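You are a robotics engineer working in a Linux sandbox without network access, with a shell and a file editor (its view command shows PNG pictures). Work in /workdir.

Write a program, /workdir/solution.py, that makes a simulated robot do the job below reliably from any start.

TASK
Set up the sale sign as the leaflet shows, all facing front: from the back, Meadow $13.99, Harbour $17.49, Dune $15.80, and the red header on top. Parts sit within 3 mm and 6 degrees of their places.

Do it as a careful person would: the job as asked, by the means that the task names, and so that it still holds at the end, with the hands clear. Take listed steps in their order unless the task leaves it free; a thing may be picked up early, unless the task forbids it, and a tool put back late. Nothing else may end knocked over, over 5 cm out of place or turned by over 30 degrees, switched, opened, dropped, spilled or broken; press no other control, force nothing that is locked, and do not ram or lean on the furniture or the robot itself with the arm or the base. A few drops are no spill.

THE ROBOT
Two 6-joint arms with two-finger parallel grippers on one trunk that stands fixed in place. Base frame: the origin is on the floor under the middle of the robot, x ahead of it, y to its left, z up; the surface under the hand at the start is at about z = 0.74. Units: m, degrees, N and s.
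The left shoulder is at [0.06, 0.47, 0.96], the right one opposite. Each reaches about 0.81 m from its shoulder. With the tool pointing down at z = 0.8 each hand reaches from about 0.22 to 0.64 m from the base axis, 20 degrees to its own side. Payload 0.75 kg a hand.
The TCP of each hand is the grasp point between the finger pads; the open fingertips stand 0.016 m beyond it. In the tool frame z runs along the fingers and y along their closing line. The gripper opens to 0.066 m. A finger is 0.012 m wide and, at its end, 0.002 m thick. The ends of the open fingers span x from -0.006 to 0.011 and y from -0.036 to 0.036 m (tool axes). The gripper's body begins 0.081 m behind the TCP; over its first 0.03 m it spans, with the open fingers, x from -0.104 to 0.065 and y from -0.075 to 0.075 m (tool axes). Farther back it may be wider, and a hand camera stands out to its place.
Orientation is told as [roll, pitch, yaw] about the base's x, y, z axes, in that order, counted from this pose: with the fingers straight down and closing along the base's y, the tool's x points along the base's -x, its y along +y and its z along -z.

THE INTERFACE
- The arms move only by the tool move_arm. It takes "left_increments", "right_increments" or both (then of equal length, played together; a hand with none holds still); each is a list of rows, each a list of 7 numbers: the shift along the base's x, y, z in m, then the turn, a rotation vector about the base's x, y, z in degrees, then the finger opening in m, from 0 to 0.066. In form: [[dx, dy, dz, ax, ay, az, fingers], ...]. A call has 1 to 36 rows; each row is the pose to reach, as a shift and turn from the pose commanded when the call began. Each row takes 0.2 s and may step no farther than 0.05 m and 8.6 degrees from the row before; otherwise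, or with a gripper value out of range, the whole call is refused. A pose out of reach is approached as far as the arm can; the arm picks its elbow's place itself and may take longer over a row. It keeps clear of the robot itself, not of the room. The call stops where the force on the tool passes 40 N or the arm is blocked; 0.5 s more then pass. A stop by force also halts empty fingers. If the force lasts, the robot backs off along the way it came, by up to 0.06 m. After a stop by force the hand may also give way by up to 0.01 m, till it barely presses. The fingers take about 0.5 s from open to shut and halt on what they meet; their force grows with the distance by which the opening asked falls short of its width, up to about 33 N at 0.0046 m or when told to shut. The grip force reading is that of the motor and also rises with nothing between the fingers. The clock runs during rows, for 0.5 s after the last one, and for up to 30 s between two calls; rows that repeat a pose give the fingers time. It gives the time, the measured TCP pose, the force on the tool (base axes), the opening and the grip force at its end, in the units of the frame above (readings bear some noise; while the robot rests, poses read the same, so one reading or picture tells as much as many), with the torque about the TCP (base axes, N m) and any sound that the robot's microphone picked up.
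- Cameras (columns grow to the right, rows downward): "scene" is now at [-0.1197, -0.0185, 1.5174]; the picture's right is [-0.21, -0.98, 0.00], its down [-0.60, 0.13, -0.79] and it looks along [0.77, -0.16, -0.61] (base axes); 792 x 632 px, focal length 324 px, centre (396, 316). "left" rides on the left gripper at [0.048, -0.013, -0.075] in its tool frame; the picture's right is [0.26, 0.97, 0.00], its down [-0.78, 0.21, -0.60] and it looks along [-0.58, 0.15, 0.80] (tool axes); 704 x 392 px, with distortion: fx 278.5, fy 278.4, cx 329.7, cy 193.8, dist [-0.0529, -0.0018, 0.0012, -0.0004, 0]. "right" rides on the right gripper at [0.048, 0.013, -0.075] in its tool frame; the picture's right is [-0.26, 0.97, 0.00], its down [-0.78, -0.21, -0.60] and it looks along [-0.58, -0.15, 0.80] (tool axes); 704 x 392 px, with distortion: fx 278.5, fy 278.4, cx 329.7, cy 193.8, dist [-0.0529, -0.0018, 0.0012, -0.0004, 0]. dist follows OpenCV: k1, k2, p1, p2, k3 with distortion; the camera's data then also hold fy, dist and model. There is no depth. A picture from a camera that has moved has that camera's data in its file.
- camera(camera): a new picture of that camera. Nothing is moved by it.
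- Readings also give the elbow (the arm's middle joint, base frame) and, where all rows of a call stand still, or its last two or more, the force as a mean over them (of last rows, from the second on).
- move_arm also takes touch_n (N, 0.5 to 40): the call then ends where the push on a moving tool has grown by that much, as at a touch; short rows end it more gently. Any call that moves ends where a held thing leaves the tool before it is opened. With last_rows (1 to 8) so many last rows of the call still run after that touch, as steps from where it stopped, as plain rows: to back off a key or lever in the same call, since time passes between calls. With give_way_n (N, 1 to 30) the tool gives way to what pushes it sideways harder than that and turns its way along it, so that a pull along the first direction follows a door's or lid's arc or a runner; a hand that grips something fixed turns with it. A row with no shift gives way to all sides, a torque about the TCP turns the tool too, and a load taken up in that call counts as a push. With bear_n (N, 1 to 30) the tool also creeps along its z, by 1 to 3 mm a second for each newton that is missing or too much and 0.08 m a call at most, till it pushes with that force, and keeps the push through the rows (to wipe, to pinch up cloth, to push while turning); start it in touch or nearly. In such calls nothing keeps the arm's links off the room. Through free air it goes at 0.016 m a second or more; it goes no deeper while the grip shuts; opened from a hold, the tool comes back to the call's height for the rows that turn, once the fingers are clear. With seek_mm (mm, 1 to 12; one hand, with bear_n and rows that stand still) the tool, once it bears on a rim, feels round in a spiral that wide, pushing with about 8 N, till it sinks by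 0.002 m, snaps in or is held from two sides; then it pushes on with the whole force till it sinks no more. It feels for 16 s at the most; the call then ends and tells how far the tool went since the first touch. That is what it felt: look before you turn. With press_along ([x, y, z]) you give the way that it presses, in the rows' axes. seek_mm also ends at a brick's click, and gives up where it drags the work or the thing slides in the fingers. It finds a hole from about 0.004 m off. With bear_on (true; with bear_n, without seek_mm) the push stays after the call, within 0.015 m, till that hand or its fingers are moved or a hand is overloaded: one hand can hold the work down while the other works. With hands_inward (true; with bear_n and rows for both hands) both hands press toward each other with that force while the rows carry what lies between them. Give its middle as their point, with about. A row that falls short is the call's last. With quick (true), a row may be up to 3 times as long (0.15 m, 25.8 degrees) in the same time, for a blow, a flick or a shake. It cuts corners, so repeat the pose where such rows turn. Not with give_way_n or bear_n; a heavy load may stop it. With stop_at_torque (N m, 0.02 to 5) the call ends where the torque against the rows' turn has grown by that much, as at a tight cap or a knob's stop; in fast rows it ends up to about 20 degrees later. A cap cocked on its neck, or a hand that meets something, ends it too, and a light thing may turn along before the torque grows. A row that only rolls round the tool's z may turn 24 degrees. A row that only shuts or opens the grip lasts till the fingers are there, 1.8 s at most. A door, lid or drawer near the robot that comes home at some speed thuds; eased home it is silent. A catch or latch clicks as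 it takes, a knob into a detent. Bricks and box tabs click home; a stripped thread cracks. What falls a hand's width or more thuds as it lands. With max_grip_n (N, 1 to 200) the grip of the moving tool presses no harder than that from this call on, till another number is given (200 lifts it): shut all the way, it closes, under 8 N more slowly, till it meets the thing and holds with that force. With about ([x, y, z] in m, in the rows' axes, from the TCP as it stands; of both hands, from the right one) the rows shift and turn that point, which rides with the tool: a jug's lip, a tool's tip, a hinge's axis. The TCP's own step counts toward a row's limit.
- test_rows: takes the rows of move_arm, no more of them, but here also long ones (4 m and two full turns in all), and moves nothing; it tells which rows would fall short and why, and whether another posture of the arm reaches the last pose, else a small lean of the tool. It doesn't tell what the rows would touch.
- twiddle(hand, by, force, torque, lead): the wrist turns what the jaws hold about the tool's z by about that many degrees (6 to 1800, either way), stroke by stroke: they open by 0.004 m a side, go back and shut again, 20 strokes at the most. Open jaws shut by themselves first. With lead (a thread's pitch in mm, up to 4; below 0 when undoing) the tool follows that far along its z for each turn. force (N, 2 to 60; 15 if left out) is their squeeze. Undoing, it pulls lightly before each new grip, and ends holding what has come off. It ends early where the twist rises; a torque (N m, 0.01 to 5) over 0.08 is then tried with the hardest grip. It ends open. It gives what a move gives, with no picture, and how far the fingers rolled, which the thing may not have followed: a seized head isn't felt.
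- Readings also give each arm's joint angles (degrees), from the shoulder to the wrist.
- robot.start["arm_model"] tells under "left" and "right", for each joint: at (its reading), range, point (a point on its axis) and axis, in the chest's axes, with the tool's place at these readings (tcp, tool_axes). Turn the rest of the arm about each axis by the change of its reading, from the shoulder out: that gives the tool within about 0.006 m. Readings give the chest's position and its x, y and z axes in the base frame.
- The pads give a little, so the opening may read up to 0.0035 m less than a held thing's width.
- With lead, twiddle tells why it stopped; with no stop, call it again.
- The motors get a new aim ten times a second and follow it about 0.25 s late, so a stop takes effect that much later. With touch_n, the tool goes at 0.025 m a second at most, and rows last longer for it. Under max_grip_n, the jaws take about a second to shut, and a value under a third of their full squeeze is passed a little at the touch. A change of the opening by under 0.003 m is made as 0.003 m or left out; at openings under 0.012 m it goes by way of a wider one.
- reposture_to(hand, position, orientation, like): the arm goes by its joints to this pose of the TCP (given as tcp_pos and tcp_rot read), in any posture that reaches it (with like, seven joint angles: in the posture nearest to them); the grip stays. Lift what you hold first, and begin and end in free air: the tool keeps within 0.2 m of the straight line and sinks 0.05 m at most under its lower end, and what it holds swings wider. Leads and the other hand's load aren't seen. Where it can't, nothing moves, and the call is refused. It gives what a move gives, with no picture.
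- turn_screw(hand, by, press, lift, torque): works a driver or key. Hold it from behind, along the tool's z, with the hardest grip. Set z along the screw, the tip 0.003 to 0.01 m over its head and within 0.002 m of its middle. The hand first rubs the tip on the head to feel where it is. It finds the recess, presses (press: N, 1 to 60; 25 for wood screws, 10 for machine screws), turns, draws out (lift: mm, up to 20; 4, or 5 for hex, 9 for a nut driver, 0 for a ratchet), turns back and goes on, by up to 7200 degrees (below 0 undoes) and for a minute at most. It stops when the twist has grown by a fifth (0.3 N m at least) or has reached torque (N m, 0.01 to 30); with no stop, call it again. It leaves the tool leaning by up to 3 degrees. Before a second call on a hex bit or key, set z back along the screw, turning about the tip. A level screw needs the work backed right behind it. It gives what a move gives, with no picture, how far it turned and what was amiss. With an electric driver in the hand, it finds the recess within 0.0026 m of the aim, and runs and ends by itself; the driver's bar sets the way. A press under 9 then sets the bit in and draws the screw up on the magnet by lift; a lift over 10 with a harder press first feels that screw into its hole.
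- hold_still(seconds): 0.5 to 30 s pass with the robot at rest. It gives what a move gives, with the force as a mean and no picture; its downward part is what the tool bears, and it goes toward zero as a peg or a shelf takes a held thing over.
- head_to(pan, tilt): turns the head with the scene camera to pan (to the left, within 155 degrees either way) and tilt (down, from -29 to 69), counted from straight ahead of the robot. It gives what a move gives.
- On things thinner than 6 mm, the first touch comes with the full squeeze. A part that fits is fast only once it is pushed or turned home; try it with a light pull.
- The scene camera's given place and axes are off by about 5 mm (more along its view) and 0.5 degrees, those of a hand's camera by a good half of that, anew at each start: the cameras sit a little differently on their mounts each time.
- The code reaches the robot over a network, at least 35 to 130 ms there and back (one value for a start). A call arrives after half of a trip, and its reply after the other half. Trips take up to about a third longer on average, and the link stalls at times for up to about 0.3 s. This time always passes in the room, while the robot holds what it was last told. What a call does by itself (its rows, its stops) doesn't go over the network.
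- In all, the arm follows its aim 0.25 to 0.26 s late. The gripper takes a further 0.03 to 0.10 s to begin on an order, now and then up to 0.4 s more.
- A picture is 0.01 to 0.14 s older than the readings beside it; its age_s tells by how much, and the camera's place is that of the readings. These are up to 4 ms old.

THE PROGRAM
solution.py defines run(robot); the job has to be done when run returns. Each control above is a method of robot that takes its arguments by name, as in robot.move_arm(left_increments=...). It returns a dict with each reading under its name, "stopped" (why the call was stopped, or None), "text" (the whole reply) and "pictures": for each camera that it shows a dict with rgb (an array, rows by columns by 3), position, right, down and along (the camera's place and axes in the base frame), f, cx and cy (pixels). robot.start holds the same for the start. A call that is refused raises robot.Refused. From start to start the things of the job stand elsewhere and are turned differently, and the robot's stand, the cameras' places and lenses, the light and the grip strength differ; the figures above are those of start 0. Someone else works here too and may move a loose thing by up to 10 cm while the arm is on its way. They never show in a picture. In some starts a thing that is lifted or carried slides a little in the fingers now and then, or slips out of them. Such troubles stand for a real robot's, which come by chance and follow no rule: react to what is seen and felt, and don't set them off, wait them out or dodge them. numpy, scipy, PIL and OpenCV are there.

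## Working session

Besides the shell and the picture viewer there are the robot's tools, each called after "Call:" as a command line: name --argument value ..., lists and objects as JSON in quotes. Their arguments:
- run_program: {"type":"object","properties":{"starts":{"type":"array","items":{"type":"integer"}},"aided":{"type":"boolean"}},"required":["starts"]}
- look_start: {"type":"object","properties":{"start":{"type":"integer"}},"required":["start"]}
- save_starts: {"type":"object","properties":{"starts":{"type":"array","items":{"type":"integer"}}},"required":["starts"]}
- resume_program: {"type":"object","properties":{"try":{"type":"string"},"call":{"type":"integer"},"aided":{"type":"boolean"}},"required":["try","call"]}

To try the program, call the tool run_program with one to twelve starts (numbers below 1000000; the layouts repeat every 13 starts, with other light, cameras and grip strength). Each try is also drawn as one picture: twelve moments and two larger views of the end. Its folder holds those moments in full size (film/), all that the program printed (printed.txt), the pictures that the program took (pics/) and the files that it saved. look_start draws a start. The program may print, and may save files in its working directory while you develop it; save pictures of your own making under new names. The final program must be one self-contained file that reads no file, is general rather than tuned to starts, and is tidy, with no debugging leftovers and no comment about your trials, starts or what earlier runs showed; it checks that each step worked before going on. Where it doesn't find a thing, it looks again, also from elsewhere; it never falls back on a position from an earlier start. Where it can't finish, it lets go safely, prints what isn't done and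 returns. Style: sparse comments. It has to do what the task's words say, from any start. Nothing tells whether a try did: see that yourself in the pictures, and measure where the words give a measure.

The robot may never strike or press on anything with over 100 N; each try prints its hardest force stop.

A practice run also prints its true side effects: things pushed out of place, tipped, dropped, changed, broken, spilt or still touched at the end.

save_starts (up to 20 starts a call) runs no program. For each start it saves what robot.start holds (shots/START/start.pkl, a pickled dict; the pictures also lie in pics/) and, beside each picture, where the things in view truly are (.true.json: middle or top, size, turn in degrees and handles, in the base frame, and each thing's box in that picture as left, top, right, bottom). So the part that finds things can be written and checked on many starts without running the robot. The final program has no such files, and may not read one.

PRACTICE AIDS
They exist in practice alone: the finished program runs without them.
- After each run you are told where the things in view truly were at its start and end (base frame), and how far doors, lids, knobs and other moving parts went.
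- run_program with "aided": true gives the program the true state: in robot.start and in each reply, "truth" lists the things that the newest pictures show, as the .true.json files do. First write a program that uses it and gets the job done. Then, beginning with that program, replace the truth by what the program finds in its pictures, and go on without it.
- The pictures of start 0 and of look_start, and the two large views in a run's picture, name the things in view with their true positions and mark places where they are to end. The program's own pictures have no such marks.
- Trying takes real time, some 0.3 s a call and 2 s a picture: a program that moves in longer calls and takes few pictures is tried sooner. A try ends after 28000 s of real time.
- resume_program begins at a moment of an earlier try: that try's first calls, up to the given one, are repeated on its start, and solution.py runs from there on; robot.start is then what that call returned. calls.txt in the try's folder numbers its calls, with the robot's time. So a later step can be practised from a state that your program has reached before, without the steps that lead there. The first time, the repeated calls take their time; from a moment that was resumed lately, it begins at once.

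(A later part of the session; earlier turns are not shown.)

```bash
cd /workdir && cat src/h_plan.py src/f_arm.py
```

```text
# ---------------------------------------------------------------- planning

RELAY_COST, TURN_COST = 1.2, 10
OTHER_FACES = [turn(axis, a * DEG) for axis, a in ((0, 90), (0, -90), (1, 90), (1, -90), (1, 180))]
UNSEEN_PARTS = pose((0.5, 0, TABLE_Z)), np.array([1, 1, 0.026])
SPOTS = grid(np.arange(0.27, 0.56, 0.035), np.arange(-0.42, 0.5, 0.035), [TABLE_Z])


class Seat:
    """A part's place on the stand. A lean is a pair of angles: to the front, and to the side of the arm."""

    def __init__(self, name, x, y, top):
        self.name, self.half, self.resurveyed = name, MODELS[name].half, False
        self.pose = pose((x, y, top - self.depth + self.half[2]))
        pivot = (self.depth / 2 - self.half[2]) * UP
        self.rests = self.pose @ pose(pivot, rot(1, self.resting_leans)) @ pose(-pivot)

    def corner(self, side):
        return self.half * [-1, side, -1]

    def entry(self, side, lean, back, across, height):
        """The leaning part with its lowest corner so many mm from its place, and above the rim."""
        corner = self.corner(side)
        R = rot(0, -side * lean[1]) @ rot(1, -lean[0])
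        shift = np.array([back, -side * across, height]) * MM + self.depth * UP
        return self.pose @ pose(corner + shift, R) @ pose(-corner)

    def offset(self, M, side):
        """Back, across and height in mm, as for entry(), of that bottom corner of a part at M."""
        x, y, z = apply(inv(self.pose) @ M, self.corner(side)) - self.corner(side)
        return np.array([x, -side * y, z - self.depth]) / MM


class Pocket(Seat):
    depth = deepest = POCKET_DEPTH
    slack, resting_leans = 4.5 * DEG, np.zeros(1)
    leans = np.array([[0, 0], [0, 4], [3, 7], [4, 11], [5, 15], [6, 18]]) * DEG

    def __init__(self, name, row, column):
        super().__init__(name, STEP_X[row] + POCKET_X, POCKET_Y[column], STEP_Z[row])
        self.row, self.label = row, f"{name} in the {('front', 'middle', 'back')[row]} row"
        self.entering = np.array([12, 12 if name in DIGITS else 5]) * DEG
        self.lean_costs = self.leans.sum(1) / (11 * DEG if name in DIGITS else 7 * DEG)

    def stroke(self, entering, lean):
        back, across = 8 * np.tan(lean) - [1.5, 2]
        return [(entering, 3.5, 3.5, -4.5), (entering, -1, min(across, -1), -5.5), (lean, back, across, -10)]

    def entered(self, M, side, tries):
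        offset = self.offset(M, side)
        return offset[2] < -2 and norm(offset[:2]) < 4.5


class Slot(Seat):
    label, depth, deepest = "the header", SLOT_DEPTH, 4 * MM
    slack, resting_leans = 2.5 * DEG, np.array([-4.8, 0, 3.3]) * DEG
    entering, leans = np.array([8, 2.2]) * DEG, grid(range(8, 20), [0]) * DEG
    lean_costs = (leans[:, 0] - 10 * DEG) / (3 * DEG)

    def __init__(self):
        super().__init__("header", SLOT_X, 0, STEP_Z[3])

    def stroke(self, entering, lean):
        return [(entering, 3.5, 3.5, -3), (entering, -1.5, 3.5, -4.5), (entering, -1, -5.5, -4.5), (lean, -1, -4, -5.5)]

    def entered(self, M, side, tries):
        """Whether the header is over the slot. After a few tries, an end that is still on the rim is left for later."""
        (back, across, height), far = self.offset(M, side), self.offset(M, -side)
        play = 2.1 if tries < 2 else 6
        return -9 < height < 1.5 and -2.8 < back < 1 and abs(far[0]) < 3.2 and abs(across + 1.1) < play


def room(points, boxes):
    """The least distance of each set of points from the table and the boxes, at most 3 cm."""
    sets = points.reshape(-1, *points.shape[-2:])
    least = np.minimum(sets[..., 2].min(1) - TABLE_Z, 0.03)
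    index = np.repeat(np.arange(len(sets)), sets.shape[1])
    P = sets.reshape(-1, 3)
    low = P[:, 2] < TABLE_Z + 0.14
    groups = (P, index), (P[low], index[low])
    for M, half in boxes:
        extent = np.abs(M[:3, :3]) @ half + 0.03
        Q, which = groups[int(M[2, 3] + extent[2] < TABLE_Z + 0.14)]
        near = (np.abs(Q[:, 0] - M[0, 3]) < extent[0]) & (np.abs(Q[:, 1] - M[1, 3]) < extent[1])
        np.minimum.at(least, which[near], (np.abs((Q[near] - M[:3, 3]) @ M[:3, :3]) - half).max(1))
    return least.reshape(points.shape[:-2])


def strain(arm, T):
    """How ill a tool pose suits an arm; infinite where it can't take it."""
    q, reach = arm.readings_for(T), wrist_reach(arm.hand, T)
    cost = (0.4 * (np.maximum(reach - 0.55, 0) / 0.05) ** 2 + (np.maximum(q[..., 1] - 61 * DEG, 0) / (8 * DEG)) ** 2
            + 0.06 * (q[..., 3] ** 2 + q[..., 5] ** 2) + 2 * np.maximum(30 * DEG - q[..., 4], 0))
    able = (((q > LIMITS[0]) & (q < LIMITS[1])).all(-1) & (reach < REACH) & (wrist_radius(arm.hand, T) > 0.23)
            & (wrist(arm.hand, T)[..., 0] > TRUNK_ROOM) & (arm.side * T[..., 1, 3] > -0.24))
    return np.where(able, cost, np.inf)


def crowding(T, opening, boxes, finger_room=1.5 * MM):
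    """A cost for how near the hand comes to other things at the poses T[..., k]; infinite where it would touch."""
    tips = room(apply(T, np.concatenate(fingers(FINGER, opening))), boxes).min(-1) - finger_room
    body = room(apply(T, BODY), boxes).min(-1) - 5 * MM
    cost = np.maximum(1 - tips / (4 * MM), 0) ** 2 + np.maximum(1 - body / (14 * MM), 0) ** 2
    return np.where((tips > 0) & (body > 0), cost, np.inf)


def hovering(T, share=1.0):
    return shifted(T @ pose((0, 0, -0.045 * share)), 0.02 * share * UP)


def opening_for(width):
    return np.minimum(width + 14 * MM, OPEN)


class Grips:
    """Ways to hold a part that lies on a given face: the tool in its frame when taking it, and once it is squared."""

    def __init__(self, half, face=np.eye(4), askew=False):
        rows, thin = [], half.min() < 0.01
        skews = np.array([0] if not askew else np.r_[-36:0:4, 4:37:4] if thin else [-20, -10, 10, 20]) * DEG
        for quarter in range(4):
            frame = face @ turn(2, quarter * np.pi / 2)
            hx, hy, hz = np.abs(frame[:3, :3].T @ half)
            alongs = [0, -4] if hx < 0.02 else [0, -18, 18] if hx < 0.03 else [0, -45, 45, -86, 86]
            tilt, depth, along, skew = grid(np.arange(-60, 61, 6) * DEG, np.array([23] if thin else [7, 10, 13]) * MM,
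                                            np.array(alongs) * MM, skews).T
            pads = np.c_[along - 3 * MM * np.sin(tilt), 0 * along, hz - depth]
            held = frame @ tool_pose(pads, tilt)
            taken = held @ pose(PAD, rot(0, skew)) @ pose(-PAD) if thin else frame @ tool_pose(pads, tilt, skew)
            width = 2 * hy * np.cos(skew) + 0.01 * thin + (0.04 if thin else 0.01) * np.abs(np.sin(skew))
            cost = (0.6 * tilt ** 2 + 0.3 * np.maximum(-tilt, 0) + 40 * (depth.max() - depth)
                    + (2 if thin else 15) * np.abs(along))
            free = (np.abs(apply(held, BODY)) - half).max(2).min(1) > 6 * MM
            if thin:
                free &= (along <= 0) & (tilt < 31 * DEG)
            rows.append([column[free & (hy < 0.03)] for column in (taken, held, width, cost, 5 * np.abs(skew))])
        self.taken, self.held, self.widths, self.costs, self.skew_costs = map(np.concatenate, zip(*rows))
        # These lean half way to a face that is nearer to the top, so that the part can be turned onto it.
        self.raising = np.abs(self.held[:, 2, 2] + 0.707 * (2 * face[2, 2] + 1)) < 0.13


def stage_costs(arm, T, openings, boxes, alive=True, finger_room=1.5 * MM):
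    """Strain and crowding for each grip's poses T[grip, k]."""
    costs = np.where(alive, strain(arm, T).max(1), np.inf)
    for opening in np.unique(openings):
        chosen = np.isfinite(costs) & (openings == opening)
        if chosen.any():
            costs[chosen] += crowding(T[chosen], opening, boxes, finger_room)
    return costs


class Planner:
    def __init__(self, world):
        self.world = world
        self.bias = np.zeros(3)

    def table_costs(self, arm, thing, T, widths):
        """The cost of taking the part with the tool at each pose."""
        stages = np.stack([T, hovering(T, 0.3), hovering(T, 0.6), hovering(T), shifted(T, 0.04 * UP)], 1)
        return stage_costs(arm, stages, opening_for(widths), self.world.boxes(thing))

    def fits(self, arm, thing, stages, opening):
        """Whether the arm can take these poses at the part without touching anything else."""
        return np.isfinite(strain(arm, stages).max() + crowding(stages, opening, self.world.boxes(thing), 0))

    def seat_costs(self, arm, thing, seat, grips):
        """The cost of seating the part with each grip, and the lean with which it is then let go."""
        boxes = [(M, half - 3 * MM * (half.max() < 0.03)) for M, half in self.world.boxes(thing)]
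        openings = 2 * (np.abs(grips[:, :3, 1]) @ seat.half).round(3) + 3 * MM
        least, leans = np.full(len(grips), np.inf), np.zeros((len(grips), 2))
        for lean, cost in zip(seat.leans, seat.lean_costs):
            entering = np.maximum(lean, seat.entering)
            stages = np.array([seat.entry(arm.side, entering, 4, 4, 22), seat.entry(arm.side, entering, 3, 3, -3),
                               seat.entry(arm.side, lean, 0, 0, -seat.deepest / MM)])
            T = self.world.stand @ stages @ grips[:, None]
            cost = cost + stage_costs(arm, T, openings, boxes, least > cost + 0.3, 0.5 * MM)
            leans[cost < least] = lean
            least = np.minimum(least, cost)
        return least, leans

    def free_poses(self, thing, face=np.eye(4)):
        """Poses on the table with room around them, for the part lying on that face."""
        half = thing.model.half @ np.abs(face[:3, :3])
        poses = np.concatenate([pose(SPOTS + half[2] * UP, rot(2, yaw * DEG)) for yaw in range(-180, 180, 20)])
        outline = apply(poses, box_points(-half * [1, 1, 0] / MM, half * [1, 1, 0] / MM, 30) + (0.025 - half[2]) * UP)
        on_table = ((outline[..., 0] > 0.25) & (np.abs(outline[..., 1]) < 0.46)).all(1)
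        return poses[on_table & (room(outline, self.world.boxes(thing)) > 0.024)] @ inv(face)

    def places(self, thing, seat):
        """Free poses for the part, each with the cost of getting it from there to its seat, if it has one."""
        if seat is None:
            level = self.free_poses(thing, resting(thing.pose))
            hanging = self.free_poses(thing, pose(R=thing.in_tool[:3, :3].T @ DOWN))
            return np.r_[level, hanging], np.r_[np.zeros(len(level)), np.full(len(hanging), TURN_COST)]
        grips = Grips(thing.model.half)
        costs = [self.seat_costs(arm, thing, seat, grips.held)[0] + 2 * grips.costs for arm in self.world.arms]
        poses, onward = self.onward_costs(thing, np.eye(4), grips, costs)
        if thing.model.bare:
            onward = np.minimum(onward, TURN_COST / 2)
            for face in OTHER_FACES:
                grips = Grips(thing.model.half, face)
                costs = np.where(grips.raising, grips.costs + TURN_COST * (1 - face[2, 2]), np.inf)
                more_poses, more_onward = self.onward_costs(thing, face, grips, [costs, costs])
                poses, onward = np.r_[poses, more_poses], np.r_[onward, more_onward]
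        return poses[np.isfinite(onward)], onward[np.isfinite(onward)]

    def onward_costs(self, thing, face, grips, costs_by_arm):
        """Free poses on one face, and the least cost of taking the part from each with grips that cost so much."""
        poses, boxes = self.free_poses(thing, face), self.world.boxes(thing)
        onward = np.full(len(poses), np.inf)
        for arm, costs in zip(self.world.arms, costs_by_arm):
            for i in np.argsort(costs)[:8]:
                if np.isfinite(costs[i]):
                    T = poses @ grips.held[i]
                    total = costs[i] + strain(arm, np.stack([T, hovering(T)], 1)).max(1)
                    better = total < np.minimum(onward, total.min() + 0.8)
                    if better.any():
                        total[better] += crowding(T[better, None], opening_for(grips.widths[i]), boxes)
                        onward = np.where(better, np.minimum(onward, total), onward)
        return poses, onward

    def best_place(self, arm, thing, grip, width, places):
        """The least cost of putting the part down with this grip, and where; None if it can't be done."""
        T = places[0] @ grip
        clear = (T[:, 2, :3] @ BODY_CORNERS.T).min(1) + T[:, 2, 3] > TABLE_Z + 8 * MM
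        T, poses, onward = (column[clear] for column in (T, *places))
        distance = norm(poses[:, :3, 3] - thing.pose[:3, 3], axis=1)
        costs = onward + strain(arm, np.stack([T, hovering(T)], 1)).max(1) + 0.3 * distance
        order = np.argsort(costs)[:min(np.isfinite(costs).sum(), 200)]
        for some in (order[i:i + 25] for i in range(0, len(order), 25)):
            stages = np.stack([T[some], hovering(T[some], 0.4)], 1)
            total = costs[some] + crowding(stages, opening_for(width), self.world.boxes(thing))
            if np.isfinite(total.min()):
                return total.min(), poses[some[total.argmin()]]
        return np.inf, None

    def choose(self, thing, seat, places):
        """The best way to take a part: cost, arm, grip, width, and whether it goes straight to the seat."""
        M, plans = levelled(thing.pose), [(np.inf, None, None, None, False)]
        for askew in (False, True):
            grips = Grips(thing.model.half, resting(M), askew)
            for arm in self.world.arms:
                T = M @ grips.taken
                taking = (grips.costs + grips.skew_costs + T[:, :3, 0] @ self.bias
                          + self.table_costs(arm, thing, T, grips.widths))
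                able = np.flatnonzero(np.isfinite(taking))
                if seat and len(able) and not thing.model.bare:
                    costs = (taking + grips.costs)[able] + self.seat_costs(arm, thing, seat, grips.held[able])[0]
                    i = able[costs.argmin()]
                    plans.append((costs.min(), arm, grips.taken[i], grips.widths[i], True))
                able = able[np.argsort(taking[able])]
                for i in np.r_[able[:10], able[grips.raising[able]][:16]]:
                    onward, _ = self.best_place(arm, thing, grips.held[i], grips.widths[i], places)
                    plans.append((taking[i] + RELAY_COST + onward, arm, grips.taken[i], grips.widths[i], False))
            best = min(plans, key=lambda plan: plan[0])
            if best[0] < places[1].min(initial=np.inf) + 3:
                break
        return best

    def touch(self, thing, p):
        """The arm and the tool pose with which shut fingers best come down on a point of a part."""
        tilt, yaw = grid(np.arange(0, 55, 6) * DEG, np.arange(-75, 76, 15) * DEG).T
        T = tool_pose(p, tilt, yaw)
        stages, boxes = np.stack([T, shifted(T, 0.035 * UP)], 1), self.world.boxes(thing)
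        costs = np.array([stage_costs(arm, stages, np.zeros(len(T)), boxes) + tilt ** 2 for arm in self.world.arms])
        if not np.isfinite(costs.min()):
            raise Mishap(f"the {thing.name} can't be reached")
        return self.world.arms[costs.min(1).argmin()], T[costs.min(0).argmin()]

    def route(self, arm, goal):
        """Tool poses from where the arm is to the goal, by way of points high enough to clear everything."""
        points = np.concatenate([BODY, *fingers(FINGER, max(arm.gap, arm.opening))])
        if arm.held:
            half = arm.held.model.half / MM
            points = np.r_[points, apply(arm.held.in_tool, box_points(-half, half, 13))]
        boxes, ends = self.world.boxes(arm.held) + [UNSEEN_PARTS], np.array([arm.pose, goal])
        inwards = unit((SHOULDER[arm.hand] - ends[:, :3, 3]) * [1, 1, 0])
        at_ends = np.minimum(room(apply(ends, points), boxes) - 2 * MM, 18 * MM)
        best, least = None, np.inf
        for floor, back in grid((0, 0.1, 0.125, 0.155, 0.19, 0.24), (0, 0.04, 0.1, -0.05)):
            vias = shifted(ends, back * inwards + np.maximum(TABLE_Z + floor - ends[:, 2, 3], 0)[:, None] * UP)
            vias = shifted(vias, inwards * np.maximum(wrist_reach(arm.hand, vias) - REACH, 0)[:, None])
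            vias = shifted(vias, -inwards * np.maximum(0.235 - wrist_radius(arm.hand, vias), 0)[:, None])
            vias = shifted(vias, -FRONT * np.maximum(TRUNK_ROOM - wrist(arm.hand, vias)[:, :1], 0))
            path = joint_path(arm.hand, np.array([ends[0], *vias, ends[1]]))
            away = norm(path[:, None, :3, 3] - ends[:, :3, 3], axis=2)
            wanted = np.minimum((at_ends + 0.3 * away).min(1), 18 * MM)
            cost = 100 * np.maximum(wanted - room(apply(path, points), boxes), 0).max() + 0.1 * (floor + abs(back))
            if cost < least:
                best, least = path, cost
            if cost <= 0.1 * (floor + abs(back)):
                break
        return best

    def view_of(self, pics, thing):
        """The arm and the tool pose from which a part is seen best from the front."""
        best, p = (np.inf, None, None), thing.pose[:3, 3]
        outline = apply(thing.pose, thing.model.corners() * np.array([1, 0.7, 0.4])[:, None, None]).reshape(-1, 3)
        for arm in self.world.arms:
            back, height, tilt, yaw = grid(np.arange(0, 0.21, 0.025), [0.06, 0.09, 0.12],
                                           np.arange(6, 55, 12) * DEG, np.arange(-30, 31, 15) * DEG).T
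            yaw = yaw + np.arctan2(*(p - SHOULDER[arm.hand])[1::-1]) / 2
            T = tool_pose(p - back[:, None] * rot(2, yaw)[..., 0] + height[:, None] * UP, tilt, yaw)
            local = apply(inv(T @ arm.mount), outline)
            share = sample(pics[arm].inner(), pics[arm].project(local)).mean(1)
            costs = strain(arm, T) + 6 * norm(local.mean(1), axis=1) + 5 * (1 - share) + 1 - np.cos(yaw)
            for i in np.argsort(costs)[:20]:
                cost = costs[i] + crowding(T[i, None], OPEN, self.world.boxes(), 0.02)
                best = min(best, (cost, arm, T[i]), key=lambda view: view[0])
        return best[1:]

    def next_view(self, pics, interest):
        """The arm and the tool pose from which most of the cells of interest can be seen."""
        best = (0, None, None)
        for arm in self.world.arms:
            pads = grid(np.arange(0.28, 0.68, 0.055), np.arange(-0.62, 0.65, 0.06), [TABLE_Z + RNG.uniform(0.12, 0.15)])
            azimuth = np.arctan2(pads[:, 1] - SHOULDER[arm.hand][1], pads[:, 0] - SHOULDER[arm.hand][0])
            T = np.concatenate([tool_pose(pads, tilt * DEG, azimuth * share)
                                for tilt in (0, 18) for share in (0.2, 0.8)])
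            T = T[strain(arm, T) < 0.6]
            distance = norm(T[:, :3, 3] - arm.pose[:3, 3], axis=1)
            gains = in_view(pics[arm], T @ arm.mount, CELLS) @ interest / (1 + distance)
            for i in np.argsort(-gains)[:40]:
                if gains[i] > best[0] and crowding(T[i, None], OPEN, self.world.boxes(), 0.02) < 0.01:
                    best = (gains[i], arm, T[i])
        return best[1:]


def joint_path(hand, poses):
    """Tool poses along straight lines in joint space, slow at the ends of each."""
    path, q = [], joints(hand, poses)
    for a, b in zip(q, q[1:]):
        probe = forward(hand, np.linspace(a, b, 9))
        steps = max(norm(np.diff(probe[:, :3, 3], axis=0), axis=1).max() / 0.04,
                    angle_between(probe[:-1], probe[1:]).max() / (7 * DEG))
        if steps > 0.005:
            t = np.linspace(0, 1, int(np.ceil(8 * steps * 1.25)) + 2)[1:, None]
            path.append(forward(hand, a + (b - a) * (t - 0.04 * np.sin(2 * np.pi * t))))
    return np.concatenate(path + [poses[-1:]])


# ---------------------------------------------------------------- an arm

OPEN = 0.066
PAD = np.array([4.9, 0, 13]) * MM
LIMITS = np.array([[-85, -95, -69, -165, 12, -165], [85, 69, 70, 165, 120, 165]]) * DEG
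REACH, TRUNK_ROOM = 0.602, 0.135
MIDDLE_POSTURE = np.array([0, 0.6, -0.2, 0, 1, 0])


class Mishap(Exception):
    """A move was stopped, or a thing is not where it should be."""


def box_points(low, high, step=16):
    axes = [np.linspace(a, b, int(np.ceil((b - a) / step)) + 1) for a, b in zip(low, high)]
    P = grid(*axes)
    return P[((P == low) | (P == high)).any(1)] * MM


# The hand without its fingers, in the tool frame: rail, camera, second camera, wrist.
BODY = np.concatenate([box_points((-30, -75, -115), (30, 75, -81)), box_points((38, -21, -90), (65, 21, -69)),
                       box_points((-112, -22, -150), (-30, 22, -94)), box_points((-35, -30, -230), (35, 30, -110), 24)])
BODY_CORNERS = BODY[ConvexHull(BODY).vertices]
FINGER = np.concatenate([BLADE[:4] + t * (BLADE[4:] - BLADE[:4]) for t in (0, 0.1, 0.2, 0.35, 0.5, 0.75)] + [ROOT])


def tool_pose(p, tilt=0, yaw=0):
    """The tool's pose with its pads at p, pointing down, then tilted away from the robot and turned."""
    return pose(p, rot(2, yaw) @ rot(1, -np.asarray(tilt)) @ DOWN) @ pose(-PAD)


def corrected(hand, q, errors):
    """The tool's true pose at these readings. errors: the joints' offsets and gains, and a shift of the tool."""
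    return forward(hand, q + errors[..., :6] + errors[..., 6:12] * (q - MIDDLE_POSTURE)) @ pose(errors[..., 12:])


def squared(in_tool):
    """How a part sits in the hand once the closing fingers have aligned it."""
    axes = np.r_[in_tool[:3, :3].T, -in_tool[:3, :3].T]
    R = Rotation.align_vectors([LEFT], [axes[axes[:, 1].argmax()]])[0].as_matrix()
    M = pose(PAD, R) @ pose(-PAD) @ in_tool
    return shifted(M, -M[1, 3] * LEFT)


class Arm:
    def __init__(self, robot, hand):
        self.robot, self.hand = robot, hand
        self.side = 1 if hand == "left" else -1
        self.errors = np.zeros(15)
        self.held = None
        self.note(robot.start)
        self.opening = OPEN
        self.aim = self.resting_aim()
        self.nominal_mount = self.mount = inv(forward(hand, self.q)) @ Picture(robot.start["pictures"][hand]).cam

    def note(self, reply):
        angles = Rotation.from_euler("xyz", reply[self.hand + "_tcp_rot"], degrees=True)
        self.q = joints(self.hand, pose(reply[self.hand + "_tcp_pos"], angles.as_matrix() @ DOWN))
        self.gap = reply[self.hand + "_finger_gap"]

    @property
    def pose(self):
        return corrected(self.hand, self.q, self.errors)

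    def resting_aim(self):
        return forward(self.hand, self.q - np.mean(dead_band(self.q), 0))

    def readings_for(self, T):
        q = joints(self.hand, T @ pose(-self.errors[12:]))
        return (q - self.errors[:6] + self.errors[6:12] * MIDDLE_POSTURE) / (1 + self.errors[6:12])

    def send(self, aims, **options):
        """Play absolute aims as rows."""
        for i in range(0, len(aims), 36):
            part = np.array(aims[i:i + 36])
            turns = Rotation.from_matrix(part[:, :3, :3] @ self.aim[:3, :3].T).as_rotvec(degrees=True)
            rows = np.c_[part[:, :3, 3] - self.aim[:3, 3], turns, np.full(len(part), self.opening)]
            try:
                reply = self.robot.move_arm(**{self.hand + "_increments": rows.tolist()}, **options)
            except self.robot.Refused as refusal:
                raise Mishap(f"a move of the {self.hand} arm was refused: {refusal}")
            self.note(reply)
            self.aim = part[-1]
            if reply["stopped"] or "out of reach" in reply["text"]:
                self.aim = self.resting_aim()
                self.restate_aim()
                raise Mishap(reply["stopped"] or f"the {self.hand} arm can't go that way")

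    def follow(self, path):
        """Move through true poses, leading each joint by what its friction and load will hold it back."""
        q, aims = self.q, [self.aim]
        lag = q - joints(self.hand, self.aim)
        for i, goal in enumerate(self.readings_for(np.array(path))):
            goal = np.clip(goal, *(LIMITS + np.array([[-4, -4, -4, -4, -4, -4], [4, 0.8, 4, 4, 4, 4]]) * DEG))
            forwards, backwards = dead_band(goal)
            if i == 0 and len(path) < 3:
                forwards, backwards = np.minimum(forwards, lag), np.maximum(backwards, lag)
            change = (np.where(goal > q, forwards, backwards) - lag) * np.minimum(np.abs(goal - q) / (0.12 * DEG), 1)
            if abs(change[1]) > 0.8 * DEG:
                aims += list(between(aims[-1], forward(self.hand, q - lag - 0.85 * change), 0.048, 8.4 * DEG))
            q, lag = goal, lag + change
            aims += list(between(aims[-1], forward(self.hand, q - lag), 0.048, 8.4 * DEG))
        self.send(aims[1:] + aims[-1:])

    def line(self, *poses, step=0.012):
        self.follow(np.concatenate([between(A, B, step, 4 * DEG) for A, B in zip((self.pose,) + poses, poses)]))

    def miss(self, T):
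        return norm(apply(self.pose, PAD) - apply(T, PAD))

    def settle(self, T, tolerance):
        for _ in range(2):
            if self.miss(T) > tolerance or angle_between(self.pose, T) > DEG:
                self.line(T)

    def relax(self):
        """Stop pressing on what the tool touches."""
        lag = np.clip(self.q - joints(self.hand, self.aim), *dead_band(self.q))
        self.send(list(between(self.aim, forward(self.hand, self.q - lag), 0.02)))

    def set_opening(self, opening, **options):
        self.opening = float(np.clip(opening, 0, OPEN))
        self.send([self.aim], **options)

    def grip(self, thing):
        self.set_opening(0, max_grip_n=200)
        thing.place(self, squared(inv(self.pose) @ thing.pose))
        self.held, thing.handled = thing, True

    def release(self, opening):
        self.held.place(self, self.held.in_tool)
        self.held = None
        self.set_opening(opening)

    def restate_aim(self):
        """Tell the robot an absolute aim where the arm is, so that errors of the increments don't add up."""
        aim = self.resting_aim()
        angles = Rotation.from_matrix(aim[:3, :3] @ DOWN).as_euler("xyz", degrees=True)
        try:
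            reply = self.robot.reposture_to(hand=self.hand, position=aim[:3, 3].tolist(), orientation=angles.tolist())
        except self.robot.Refused:
            return
        self.note(reply)
        self.aim = aim

    def picture(self, sides=(1, -1)):
        pic = Picture(self.robot.camera(camera=self.hand)["pictures"][self.hand])
        pic.cam = self.pose @ self.mount
        self.hide_fingers(pic, sides)
        return pic

    def hide_fingers(self, pic, sides):
        for hull in fingers(BLADE, self.gap, sides) + fingers(ROOT, self.gap, sides):
            pic.hide(apply(inv(self.mount), hull))

    def find_mount(self):
        """Fit the camera's place on the hand to the outline of the open fingers."""
        pic = self.picture(sides=())
        K, model = inv(self.nominal_mount), Fingertips(self.gap)
        fits = [track(pic, model, K @ pose(shift), moved_cov(spread(3, 0.1), K), reaches=(8, 5, 3, 2, 2), anchor=K)
                for shift in grid(*[range(-6, 7, 4)] * 3) * MM]
        best = max(fits, key=lambda fit: fit.support)
        if best.support > 0.75:
            self.mount = inv(best.K)
        return best.support > 0.75
```

```bash
cd /workdir && cat dev.py full.py st_slip.py st_one.py build.sh sm.py off.py
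```

```text
import pickle, time as _time, builtins as _b
_log=open('log.txt','w')
def print(*a,**k):
    _b.print(*a,file=_log,flush=True)
    if str(a[0]).startswith(('Not done','The ','cpu','!','Trouble')): _b.print(*a)
np.set_printoptions(precision=1,suppress=True,linewidth=220)
U=np.r_[[1e3]*3,[1/DEG]*3]; DEV=dict(n=0,calls=0,moves=[],pics=[],verbose=False)
def _wrap(cls,name,after):
    old=getattr(cls,name)
    def new(self,*a,**k):
        r=old(self,*a,**k); after(self,r,*a,**k); return r
    setattr(cls,name,new)
def _draw(pic,model,K,im,col):
    eye=inv(K)[:3,3]; P,facing=model.edges_from(eye); uv=pic.project(apply(K,P))
    for u in uv[~model.hidden(model.edge,eye)&(sample(pic.free,uv)>.9 if col!=(255,0,255) else (uv>0).all(1)&(uv<[703,391]).all(1))&(facing>.1)]: im[int(u[1]+.5),int(u[0]+.5)]=col
def _looked(w,pic,arm,around=True):
    im=(255*(np.clip(pic.rgb[...,::-1],0,255)/255)**.75).astype('u1').copy(); txt=''
    if pic.stand: _draw(pic,STAND,pic.stand.K,im,(0,255,0)); txt+=' S%.2f/%d'%(pic.stand.support,pic.stand.count)
    if arm.held and not pic.held: txt+=" H%s 0.00/0.00 x"%arm.held.name[:3]
    if pic.held:
        _draw(pic,pic.held.model,pic.held.fit.K,im,(255,0,255)); T=inv(arm.held.in_tool)@pose(PAD); y=T[:3,1]; a=np.arctan2(-y[0],y[1]); r=np.arcsin(y[2]); R=rot(0,-r)@rot(2,-a)@T[:3,:3]
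        txt+=' H%s %.2f/%.2f G%s y%.1f r%.1f t%.1f gap%.1f'%(arm.held.name[:3],pic.held.likeness,pic.held.fit.support,T[:3,3]*1e3,a/DEG,r/DEG,np.arctan2(R[0,2],-R[2,2])/DEG,arm.gap*1e3)
    for t in pic.things:
        if t is not arm.held: _draw(pic,t.model,inv(arm.mount)@t.in_tool,im,(0,0,255))
    txt+=' ['+' '.join(t.name[:3]+('?%s%.1f'%(str(t.pose[:3,2].round(1)).replace(' ',''),np.max(t.votes)) if t.model.bare else '') for t in pic.things)+']'
    for t in pic.things:
        if t.name=='header' and t is not arm.held: txt+=' lean%.1f pitch%.1f z%.0f'%(np.arcsin(t.pose[2,0])/DEG,np.arcsin(t.pose[2,1])/DEG,t.pose[2,3]*1e3)
    seat=DEV.get('seat')
    if seat is not None:
        for t in ([arm.held] if arm.held else pic.things):
            o=untwist(inv(w.stand@seat.pose)@t.pose)*U
            if norm(o[:3])<(55 if arm.held else 30) and t.name==seat.name: txt+=' off%s'%o
    cv2.imwrite('L%03d.jpg'%DEV['n'],im[::-1,::-1]); print('L%d c%d %s%s'%(DEV['n'],DEV['calls'],arm.hand[0],txt)); DEV['n']+=1
    DEV['pics'].append(dict(hand=arm.hand,q=arm.q,gap=arm.gap,errors=arm.errors.copy(),mount=arm.mount,call=DEV['calls'],stand=w.stand,held=arm.held and (arm.held.name,arm.held.in_tool),things=[(t.name,t.pose) for t in w.things]))
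_wrap(World,'look',_looked)
_wrap(World,'see_lean',lambda w,r,*a:print('   lean',r[0][:2]/DEG,r[1]))
_follow=Arm.follow
def _f(self,path):
    q0,a0=self.q,self.aim; r=_follow(self,path); e=(apply(self.pose,PAD)-apply(path[-1],PAD))*1e3
    DEV['moves'].append((self.hand,q0,a0,self.readings_for(np.array(path)),self.aim,self.q,self.held and self.held.name))
    if DEV['verbose']: print('    mv %s n%d to %s err %s %.1fdeg q %s'%(self.hand[0],len(path),(path[-1][:3,3]*1e3).round().astype(int),e,angle_between(self.pose,path[-1])/DEG,(self.q/DEG).round().astype(int)))
    return r
Arm.follow=_f
def _say(name):
    old=getattr(Job,name)
    def new(self,*a,**k):
        if name=='advance':
            if DEV.get('seat') is not a[0]: print('=====',a[0].label,'c%d'%DEV['calls'])
            DEV['seat']=a[0]
        else: print('  --',name,'c%d'%DEV['calls'])
        return old(self,*a,**k)
    setattr(Job,name,new)
for _n in('advance','reach','set_down','insert','straighten','view','drop_in','inspect','balance','press'):
    if hasattr(Job,_n): _say(_n)
class Counted:
    def __init__(s,r):
        s._r=r; s.start=dict(r.start); s.Refused=r.Refused
        if not all(h in s.start.get('pictures',{}) for h in('left','right')):
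            s.start=dict(r.hold_still(seconds=.5)); s.start['pictures']={h:r.camera(camera=h)['pictures'][h] for h in('left','right')}
    def __getattr__(s,n):
        f=getattr(s._r,n)
        def g(**k):
            DEV['calls']+=1; r=f(**k)
            if 'short' in r.get('text','') or 'ound' in r.get('text',''): print('    TEXT',[l for l in r['text'].split('\n') if 'short' in l or 'ound' in l])
            return r
        return g
def dump(job):
    pickle.dump({k:DEV[k] for k in('moves','pics')},open('dev.pkl','wb'))
    for a in job.arms: print(a.hand,'off',a.errors[:6]/DEG,'gain',a.errors[6:12]/DEG,'shift',a.errors[12:]*1e3)
    if job.world.calibration: print('stand',job.world.calibration.x[30:]*[1e3,1e3,1/DEG])
    print(' '.join('%s(%d,%d,%d,%d)'%(t.name[:3],*(t.pose[:3,3]*1e3),yaw_of(t.pose)/DEG) for t in job.world.things))
_run=run
def run(robot):
    old=Job.__init__
    def init(self,r): old(self,r); DEV['job']=self
    Job.__init__=init; t0=_time.process_time()
    try: _run(Counted(robot))
    finally: dump(DEV['job']); print('cpu %.0f'%(_time.process_time()-t0))

_lift=Job.lift; _rng=np.random.default_rng(int(_time.time())); _todo=set(_rng.choice(['meadow','harbour','dune'],2,replace=False))|set(_rng.choice(list('1394750'),4,replace=False))
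def _l(self,arm,thing):
    _lift(self,arm,thing)
    if thing.name in _todo:
        _todo.remove(thing.name)
        for _ in range(300):
            p=np.array([_rng.uniform(.36,.5),arm.side*_rng.uniform(0,.33),TABLE_Z+_rng.uniform(.05,.07)]); p[2]+=self.world.ground(p)-TABLE_Z
            T=pose(p,(twist(np.r_[0,0,0,_rng.normal(size=3)*.7])@arm.pose)[:3,:3])
            if np.isfinite(strain(arm,T)) and tilt_of(T@thing.in_tool)>35*DEG and crowding(T[None,None],OPEN,self.world.boxes(thing),.02)[0]<.5 and room(apply(T@thing.in_tool,thing.model.corners()),self.world.boxes(thing))>.015: break
        else: return
        self.travel(arm,T); print('! drop',thing.name,(p*1e3).round(),'c%d'%DEV['calls'])
        arm.set_opening(OPEN); self.robot.hold_still(seconds=1); arm.set_opening(0); raise Mishap('dropped')
Job.lift=_l
def _work(self):
    self.persist(3,self.survey); seat=self.pockets[4]; DEV['seat']=seat
    for s in self.pockets: self.seated(s)
    print([(t.name,(untwist(inv(self.world.stand@seat.pose)@t.pose)*U)) for t in self.world.things if self.world.is_at(t,seat)])
    self.persist(4,self.advance,seat)
Job.work=_work
#!/bin/bash
cd /workdir; cat src/[a-y]_*.py > core.py
if [ -n "$1" ]; then cat core.py "$@" > solution.py; python3 -m py_compile solution.py; fi
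import sys,re,glob
for d in sorted(glob.glob('runs/%s_*'%sys.argv[1])):
    out=''; L=open(d+'/log.txt').read().split('\n'); prevG=None; notes=[]
    for l in L:
        if l.startswith('====='): w=l.split(); out+=' |%s%s'%(w[1][:3] if w[1]!='the' else 'H','' if w[1]=='the' else w[4][0])+'@'+w[-1][1:]+' '
        elif l.startswith('Trouble'): out+='!'; notes.append(l[:110])
        elif l.startswith('  --'): out+={'reach':'T','straighten':'S','inspect':' ?','set_down':'s','insert':'I','drop_in':'d','view':'V','balance':'B','press':'P'}.get(l.split()[1],'?'); prevG=None if 'reach' in l else prevG
        elif l.startswith('L'):
            m=re.search(r' H(\w+) (\S+)/(\S+) G\[(.*?)\] y(\S+) r(\S+) t(\S+)',l)
            out+='.'
            if m:
                G=[float(x) for x in m[4].split()]+[float(m[7])]
                if float(m[2])<(.6 if m[1].isdigit() else .5) or float(m[3])<.66: out=out[:-1]+'x'
                if prevG and (max(abs(a-b) for a,b in zip(G[:3],prevG))>2.5 or abs(G[3]-prevG[3])>4): notes.append('%s slip %s->%s'%(l.split()[0],prevG,G))
                prevG=G
        elif 'TEXT' in l or 'stopped' in l or l.startswith('!'): notes.append(l.strip()[:150])
    print(d[5:],out); [print('    ',n) for n in notes[:8]]
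from core import *
import pickle,json,glob,time
from mont import mont
np.set_printoptions(precision=2,suppress=True,linewidth=200); U=np.r_[[1e3]*3,[1/DEG]*3]
def load(run,n,_c={},near=False):
    if run not in _c:
        _c[run]=D=pickle.load(open(f'runs/{run}/dev.pkl','rb')); fs=sorted((f[:-4] for f in glob.glob(f'runs/{run}/pics/*.png')),key=lambda f:int(f.split('/')[-1].split('_')[0]))
        cams=[int(l.split()[0]) for l in open(f'runs/{run}/calls.txt') if 'camera' in l]; by=dict(zip(cams[::-1],fs[::-1])); last=[c for c in cams if 'scene' not in by.get(c,'scene')][-1]
        D['files']=[by[p['call']+last-D['pics'][-1]['call']] for p in D['pics']]
    r=_c[run]['pics'][n]; f=_c[run]['files'][n]; assert r['hand'] in f; d=json.load(open(f+'.json')); d['rgb']=cv2.imread(f+'.png')[...,::-1]
    pic=Picture(d); pic.r=r; pic.cam=corrected(r['hand'],r['q'],r['errors'])@r['mount']; pic.raw=d['rgb']
    sides=[-1 if r['hand']=='left' else 1] if near else (1,-1)
    for hull in fingers(BLADE,r['gap'],sides)+fingers(ROOT,r['gap'],sides): pic.hide(apply(inv(r['mount']),hull))
    return pic
def count(run): return len(pickle.load(open(f'runs/{run}/dev.pkl','rb'))['pics'])
def face(pic,K,half,which,res=.125,pad=2):
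    hx,hy,hz=half/MM
    if which=='top': a,b=np.meshgrid(np.arange(hy+pad,-hy-pad-.01,-res),np.arange(hx+pad,-hx-pad-.01,-res)); P=np.dstack([b,a,a*0+hz])
    else: a,b=np.meshgrid(np.arange(hy+pad,-hy-pad-.01,-res),np.arange(hz+pad,-hz-pad-.01,-res)); P=np.dstack([a*0-hx,a,b])
    return sample(pic.rgb,pic.project(apply(K,P.reshape(-1,3)*MM))).reshape(P.shape)
def only(m,keep):
    import copy
    o=copy.copy(m); o.edges_from=lambda eye:(lambda P,k:(P,k&keep))(*m.edges_from(eye)); return o
```

```bash
cd /workdir && cat ed.py && cat t_tilt.py | head -30 && python3 sm.py 030 | grep -A6 start71 | cut -c1-900 && sed -n 20,75p runs/030_start71/log.txt | cut -c1-200
```

```text
def sub(f,a,b,n=1):
    s=open(f).read(); assert a in s,(f,a[:60]); open(f,'w').write(s.replace(a,b,n))
def between(f,a,b,new):
    s=open(f).read(); i=s.index(a); j=s.index(b,i) if b else len(s); open(f,'w').write(s[:i]+new+s[j:])
A,B,C,D,E,F,W,P,J=['src/'+n+'.py' for n in 'a_base b_vision c_kin d_prints e_parts f_arm g_world h_plan i_job'.split()]
from off import *
import core
class A: pass
def world(r,skip):
    w=World([]); w.stand=r['stand']; w.fixtures=list(STEP_BOXES)
    for nm,P in r['things']:
        if norm(P[:3,3]-skip)>.02:
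            t=A(); t.pose=P; t.model=MODELS[nm]; t.name=nm; w.things.append(t)
    return w
run='027_start54'; seat=Pocket('9',2,4)
for n,prev in ((28,27),(29,27),(47,46),(48,47),(51,50)):
    pic=load(run,n); r=pic.r; S=r['stand']@seat.pose
    w=world(r,S[:3,3]); t=A(); t.model=MODELS['9']
    p0=load(run,prev).r
    M=min([P for nm,P in p0['things'] if nm=='9'],key=lambda P:norm(P[:3,3]-S[:3,3]))
    if p0['held']: M=corrected(p0['hand'],p0['q'],p0['errors'])@p0['held'][1]
    for lab,G in (('last',M),('seat',S),('tilt',S@pose((0,.002,.003),rot(0,-16*DEG)))):
        for k in range(2):
            s=w.resight(pic,t,G,spread(4,3)); print(n,lab,'%.2f %.2f'%(s.likeness,s.fit.support),s.fit.count,untwist(inv(S)@s.pose)*U,end=' | ')
        print()
030_start71 ............... |meab@54 T.!!.T...s..T...s..T..s..T.!T..I..x...........xs..T..I..x..x..x..xd.V.P.V...T..! |1b@258 T..I...d. |3b@279 T..s..T..I...d. |9b@315 T..I...d. |9b@334 T..I...d. |harm@352 T..I...d. |1m@373 T..I...d. |7m@392 T..s..T..I...d. |4m@428 T..s..T..I...d. |9m@465 T..s..T..I...d. |dunf@502 T..I...d. |1f@521 T..s..T..I...d. |5f@558 T..s..T..I...d. |8f@596 T..s..T..I...d. |0f@633 T..I...d. |H@651 V.T..I...dV. ?V.V.V.V. |meab@683 T.!T..!T..!T.!T..!T.....s..T...s..T.!T.!.T.! |1b@805  |3b@805  |9b@805  |9b@805  |harm@805  |1m@805  |7m@805  |4m@805  |9m@805  |dunf@805  |1f@805  |5f@805  |8f@805  |0f@805  |H@805  ?V.V.V. |meab@813 T..I..xd.V.P.V.T.!P.V.T..!P.V.T..!P.V.T.!....T! |1b@905  |3b@905  |9b@905  |9b@905  |harm@905  |1m@905  |7m@905  |4m@905  |9m@905  |dunf@905  |1f@905  |5f@905  |8f@905  |0f@905  |H@905  ?V.V.V.V.
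     Trouble: stopped in row 6 (right hand): the held thing left the tool; the commanded pose is now the measured o
     Trouble: the meadow has left the fingers.
     Trouble: the meadow is not gripped well, or is stuck.
     L38 slip [-7.0, -0.2, 3.8, 49.1]->[-4.1, 0.6, 2.5, 52.1]
     L45 slip [-3.9, 0.4, 2.4, 52.9]->[-6.9, -0.5, 3.7, 49.3]
     Trouble: the meadow is not gripped well, or is stuck.
Trouble: the meadow has left the fingers.
L16 c65 r S0.92/320 [hea 1 0 mea?[-0.8-0.50.]0.0] lean1.2 pitch0.4 z781
  -- reach c65
L17 c67 r S0.85/535 [har 0 mea?[0.80.5-0.]0.0]
L18 c69 r S0.88/210 [har 0 mea?[0.80.5-0.]0.0]
L19 c76 r Hmea 0.98/0.99 G[0.5 0.1 0.9] y-0.1 r0.4 t-88.5 gap54.8 [har]
  -- set_down c76
L20 c78 r S0.94/554 Hmea 1.00/1.00 G[0.6 0.1 1. ] y-0.0 r0.4 t-88.1 gap54.8 []
L21 c83 r S0.99/734 [dun mea?[-0.80.60.]0.0]
  -- reach c83
L22 c85 r S0.86/795 [mea?[-0.-0.-1.]-0.2]
L23 c87 r S0.85/775 [mea?[-0.-0.-1.]-0.2]
L24 c94 r S0.81/370 Hmea 0.96/0.99 G[ 3.7  0.4 -0.2] y0.7 r0.3 t-130.0 gap54.8 []
  -- set_down c94
L25 c96 r Hmea 1.00/0.99 G[ 3.4  0.4 -0.2] y0.3 r0.3 t-129.6 gap54.8 []
L26 c101 r [dun mea?[-0.21.0.]-0.2]
  -- reach c101
L27 c104 r S0.97/356 [mea?[-0.21.0.]-0.2]
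L28 c109 r S0.96/259 Hmea 0.94/0.72 G[ 0.1 -0.2  0.1] y-178.6 r0.5 t52.4 gap54.8 []
  -- set_down c109
L29 c112 r S0.80/496 Hmea 0.92/0.86 G[ 0.3 -0.2  0.2] y-178.3 r0.7 t53.0 gap54.8 []
L30 c117 r S0.82/558 [mea?[0.0.1.]-0.1]
  -- reach c117
L31 c119 r S0.93/914 [dun mea]
Trouble: the meadow is not gripped well, or is stuck.
  -- reach c127
L32 c129 r [9 mea]
L33 c134 r Hmea 0.64/0.76 G[-4.7  0.9  2.7] y0.3 r-0.2 t51.9 gap55.1 [9]
  -- insert c134
L34 c137 r S0.90/499 Hmea 0.61/0.81 G[-6.6 -0.1  3.6] y1.0 r0.2 t49.8 gap55.1 [] off[  3.2   2.7  34.3  10.5 -14.   -2.5]
L35 c139 r S0.90/372 Hmea 0.58/0.82 G[-7.1 -0.2  3.8] y1.5 r0.3 t49.1 gap55.1 [] off[  0.1   0.9  19.8  11.  -12.3  -1.3]
L36 c142 r S0.90/325 Hmea 0.45/0.87 G[-7.1  0.2  3.9] y0.7 r0.2 t49.0 gap55.1 [] off[-0.5 -1.4 13.1 11.4 -5.   0.6]
L37 c146 r S0.90/504 Hmea 0.60/0.88 G[-7.  -0.2  3.8] y1.4 r0.3 t49.1 gap55.1 [] off[  0.1   1.6  34.5   7.1 -11.8  -1.6]
L38 c148 r S0.84/355 Hmea 0.55/0.69 G[-4.1  0.6  2.5] y1.2 r0.8 t52.1 gap55.1 [] off[-3.8  1.3 17.7  6.5 -8.4 -0.4]
L39 c151 r S0.88/307 Hmea 0.00/0.00 x [] off[-3.8  1.5 17.4  6.6 -8.5 -0.3]
L40 c155 r S0.90/467 Hmea 0.63/0.76 G[-3.8  0.5  2.4] y1.2 r-0.0 t53.0 gap55.1 [] off[ -0.1   1.4  35.    8.1 -11.   -0.5]
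L41 c157 r S0.91/321 Hmea 0.51/0.67 G[-3.6  0.3  1.9] y-0.3 r0.0 t55.1 gap55.1 [] off[ 0.1  1.8 18.4  6.9 -9.5  0.7]
L42 c160 r S0.84/296 Hmea 0.00/0.00 x [] off[-0.1  1.8 18.2  6.8 -9.6  0.7]
L43 c164 r S0.90/520 Hmea 0.62/0.83 G[-3.6  0.4  2.3] y0.9 r0.2 t53.5 gap55.1 [] off[ -1.1  -1.1  37.5  15.4 -13.2  -2.7]
L44 c166 r S0.90/374 Hmea 0.55/0.79 G[-3.9  0.4  2.4] y1.1 r0.0 t52.9 gap55.1 [] off[  0.7   0.9  24.5  15.7 -12.4  -1.7]
L45 c169 r S0.79/229 Hmea 0.53/0.84 G[-6.9 -0.5  3.7] y2.1 r0.6 t49.3 gap55.1 [] off[ 1.9 -1.9 11.1 14.9 -8.7 -1.8]
L46 c173 r S0.90/486 Hmea 0.61/0.85 G[-7.1 -0.2  3.8] y1.1 r0.4 t49.0 gap55.1 [] off[ -0.2   1.4  32.2   5.8 -12.2   0.2]
L47 c175 r S0.88/360 Hmea 0.57/0.81 G[-6.8 -0.   3.8] y1.1 r0.3 t48.9 gap55.1 [] off[  0.7   1.6  18.1   5.3 -11.7  -0.6]
L48 c178 r S0.93/328 Hmea 0.40/0.90 G[-7.   0.2  3.7] y0.9 r0.2 t49.5 gap55.1 [] off[ 0.5  0.5  9.1  4.6 -0.7  0.8]
  -- set_down c180
L49 c182 r Hmea 0.60/0.87 G[-6.7 -0.3  3.6] y1.0 r0.2 t49.7 gap55.1 [1]
L50 c187 r [1 9 mea]
  -- reach c187
L51 c189 r [1 9 mea]
L52 c195 r Hmea 0.59/0.88 G[-3.2 -0.2  0.9] y-1.1 r-0.7 t51.4 gap54.8 [1]
  -- insert c195
L53 c197 r S0.92/520 Hmea 0.60/0.81 G[-4.4 -0.2  1.5] y0.4 r-0.2 t49.9 gap54.8 [] off[  1.6   0.5  37.4  11.  -13.   -2.7]
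L54 c199 r S0.90/368 Hmea 0.57/0.79 G[-4.9 -0.1  1.7] y0.4 r-0.3 t49.2 gap54.8 [] off[  0.7   0.6  20.1  11.3 -12.3  -1.1]
L55 c202 r S0.90/321 Hmea 0.43/0.93 G[-4.8  0.1  1.6] y-0.1 r-0.2 t49.2 gap54.8 [] off[-1.3 -1.3 12.9 11.1 -4.8  0.5]
L56 c206 r S0.91/498 Hmea 0.59/0.80 G[-4.9 -0.3  1.7] y0.5 r-0.2 t49.2 gap54.8 [] off[  0.5   2.2  35.3   7.2 -12.1  -1.3]
L57 c208 r S0.88/352 Hmea 0.57/0.78 G[-4.6 -0.   1.6] y0.1 r-0.3 t49.4 gap54.8 [] off[ -0.7   3.   18.5   7.4 -11.   -0.1]
```

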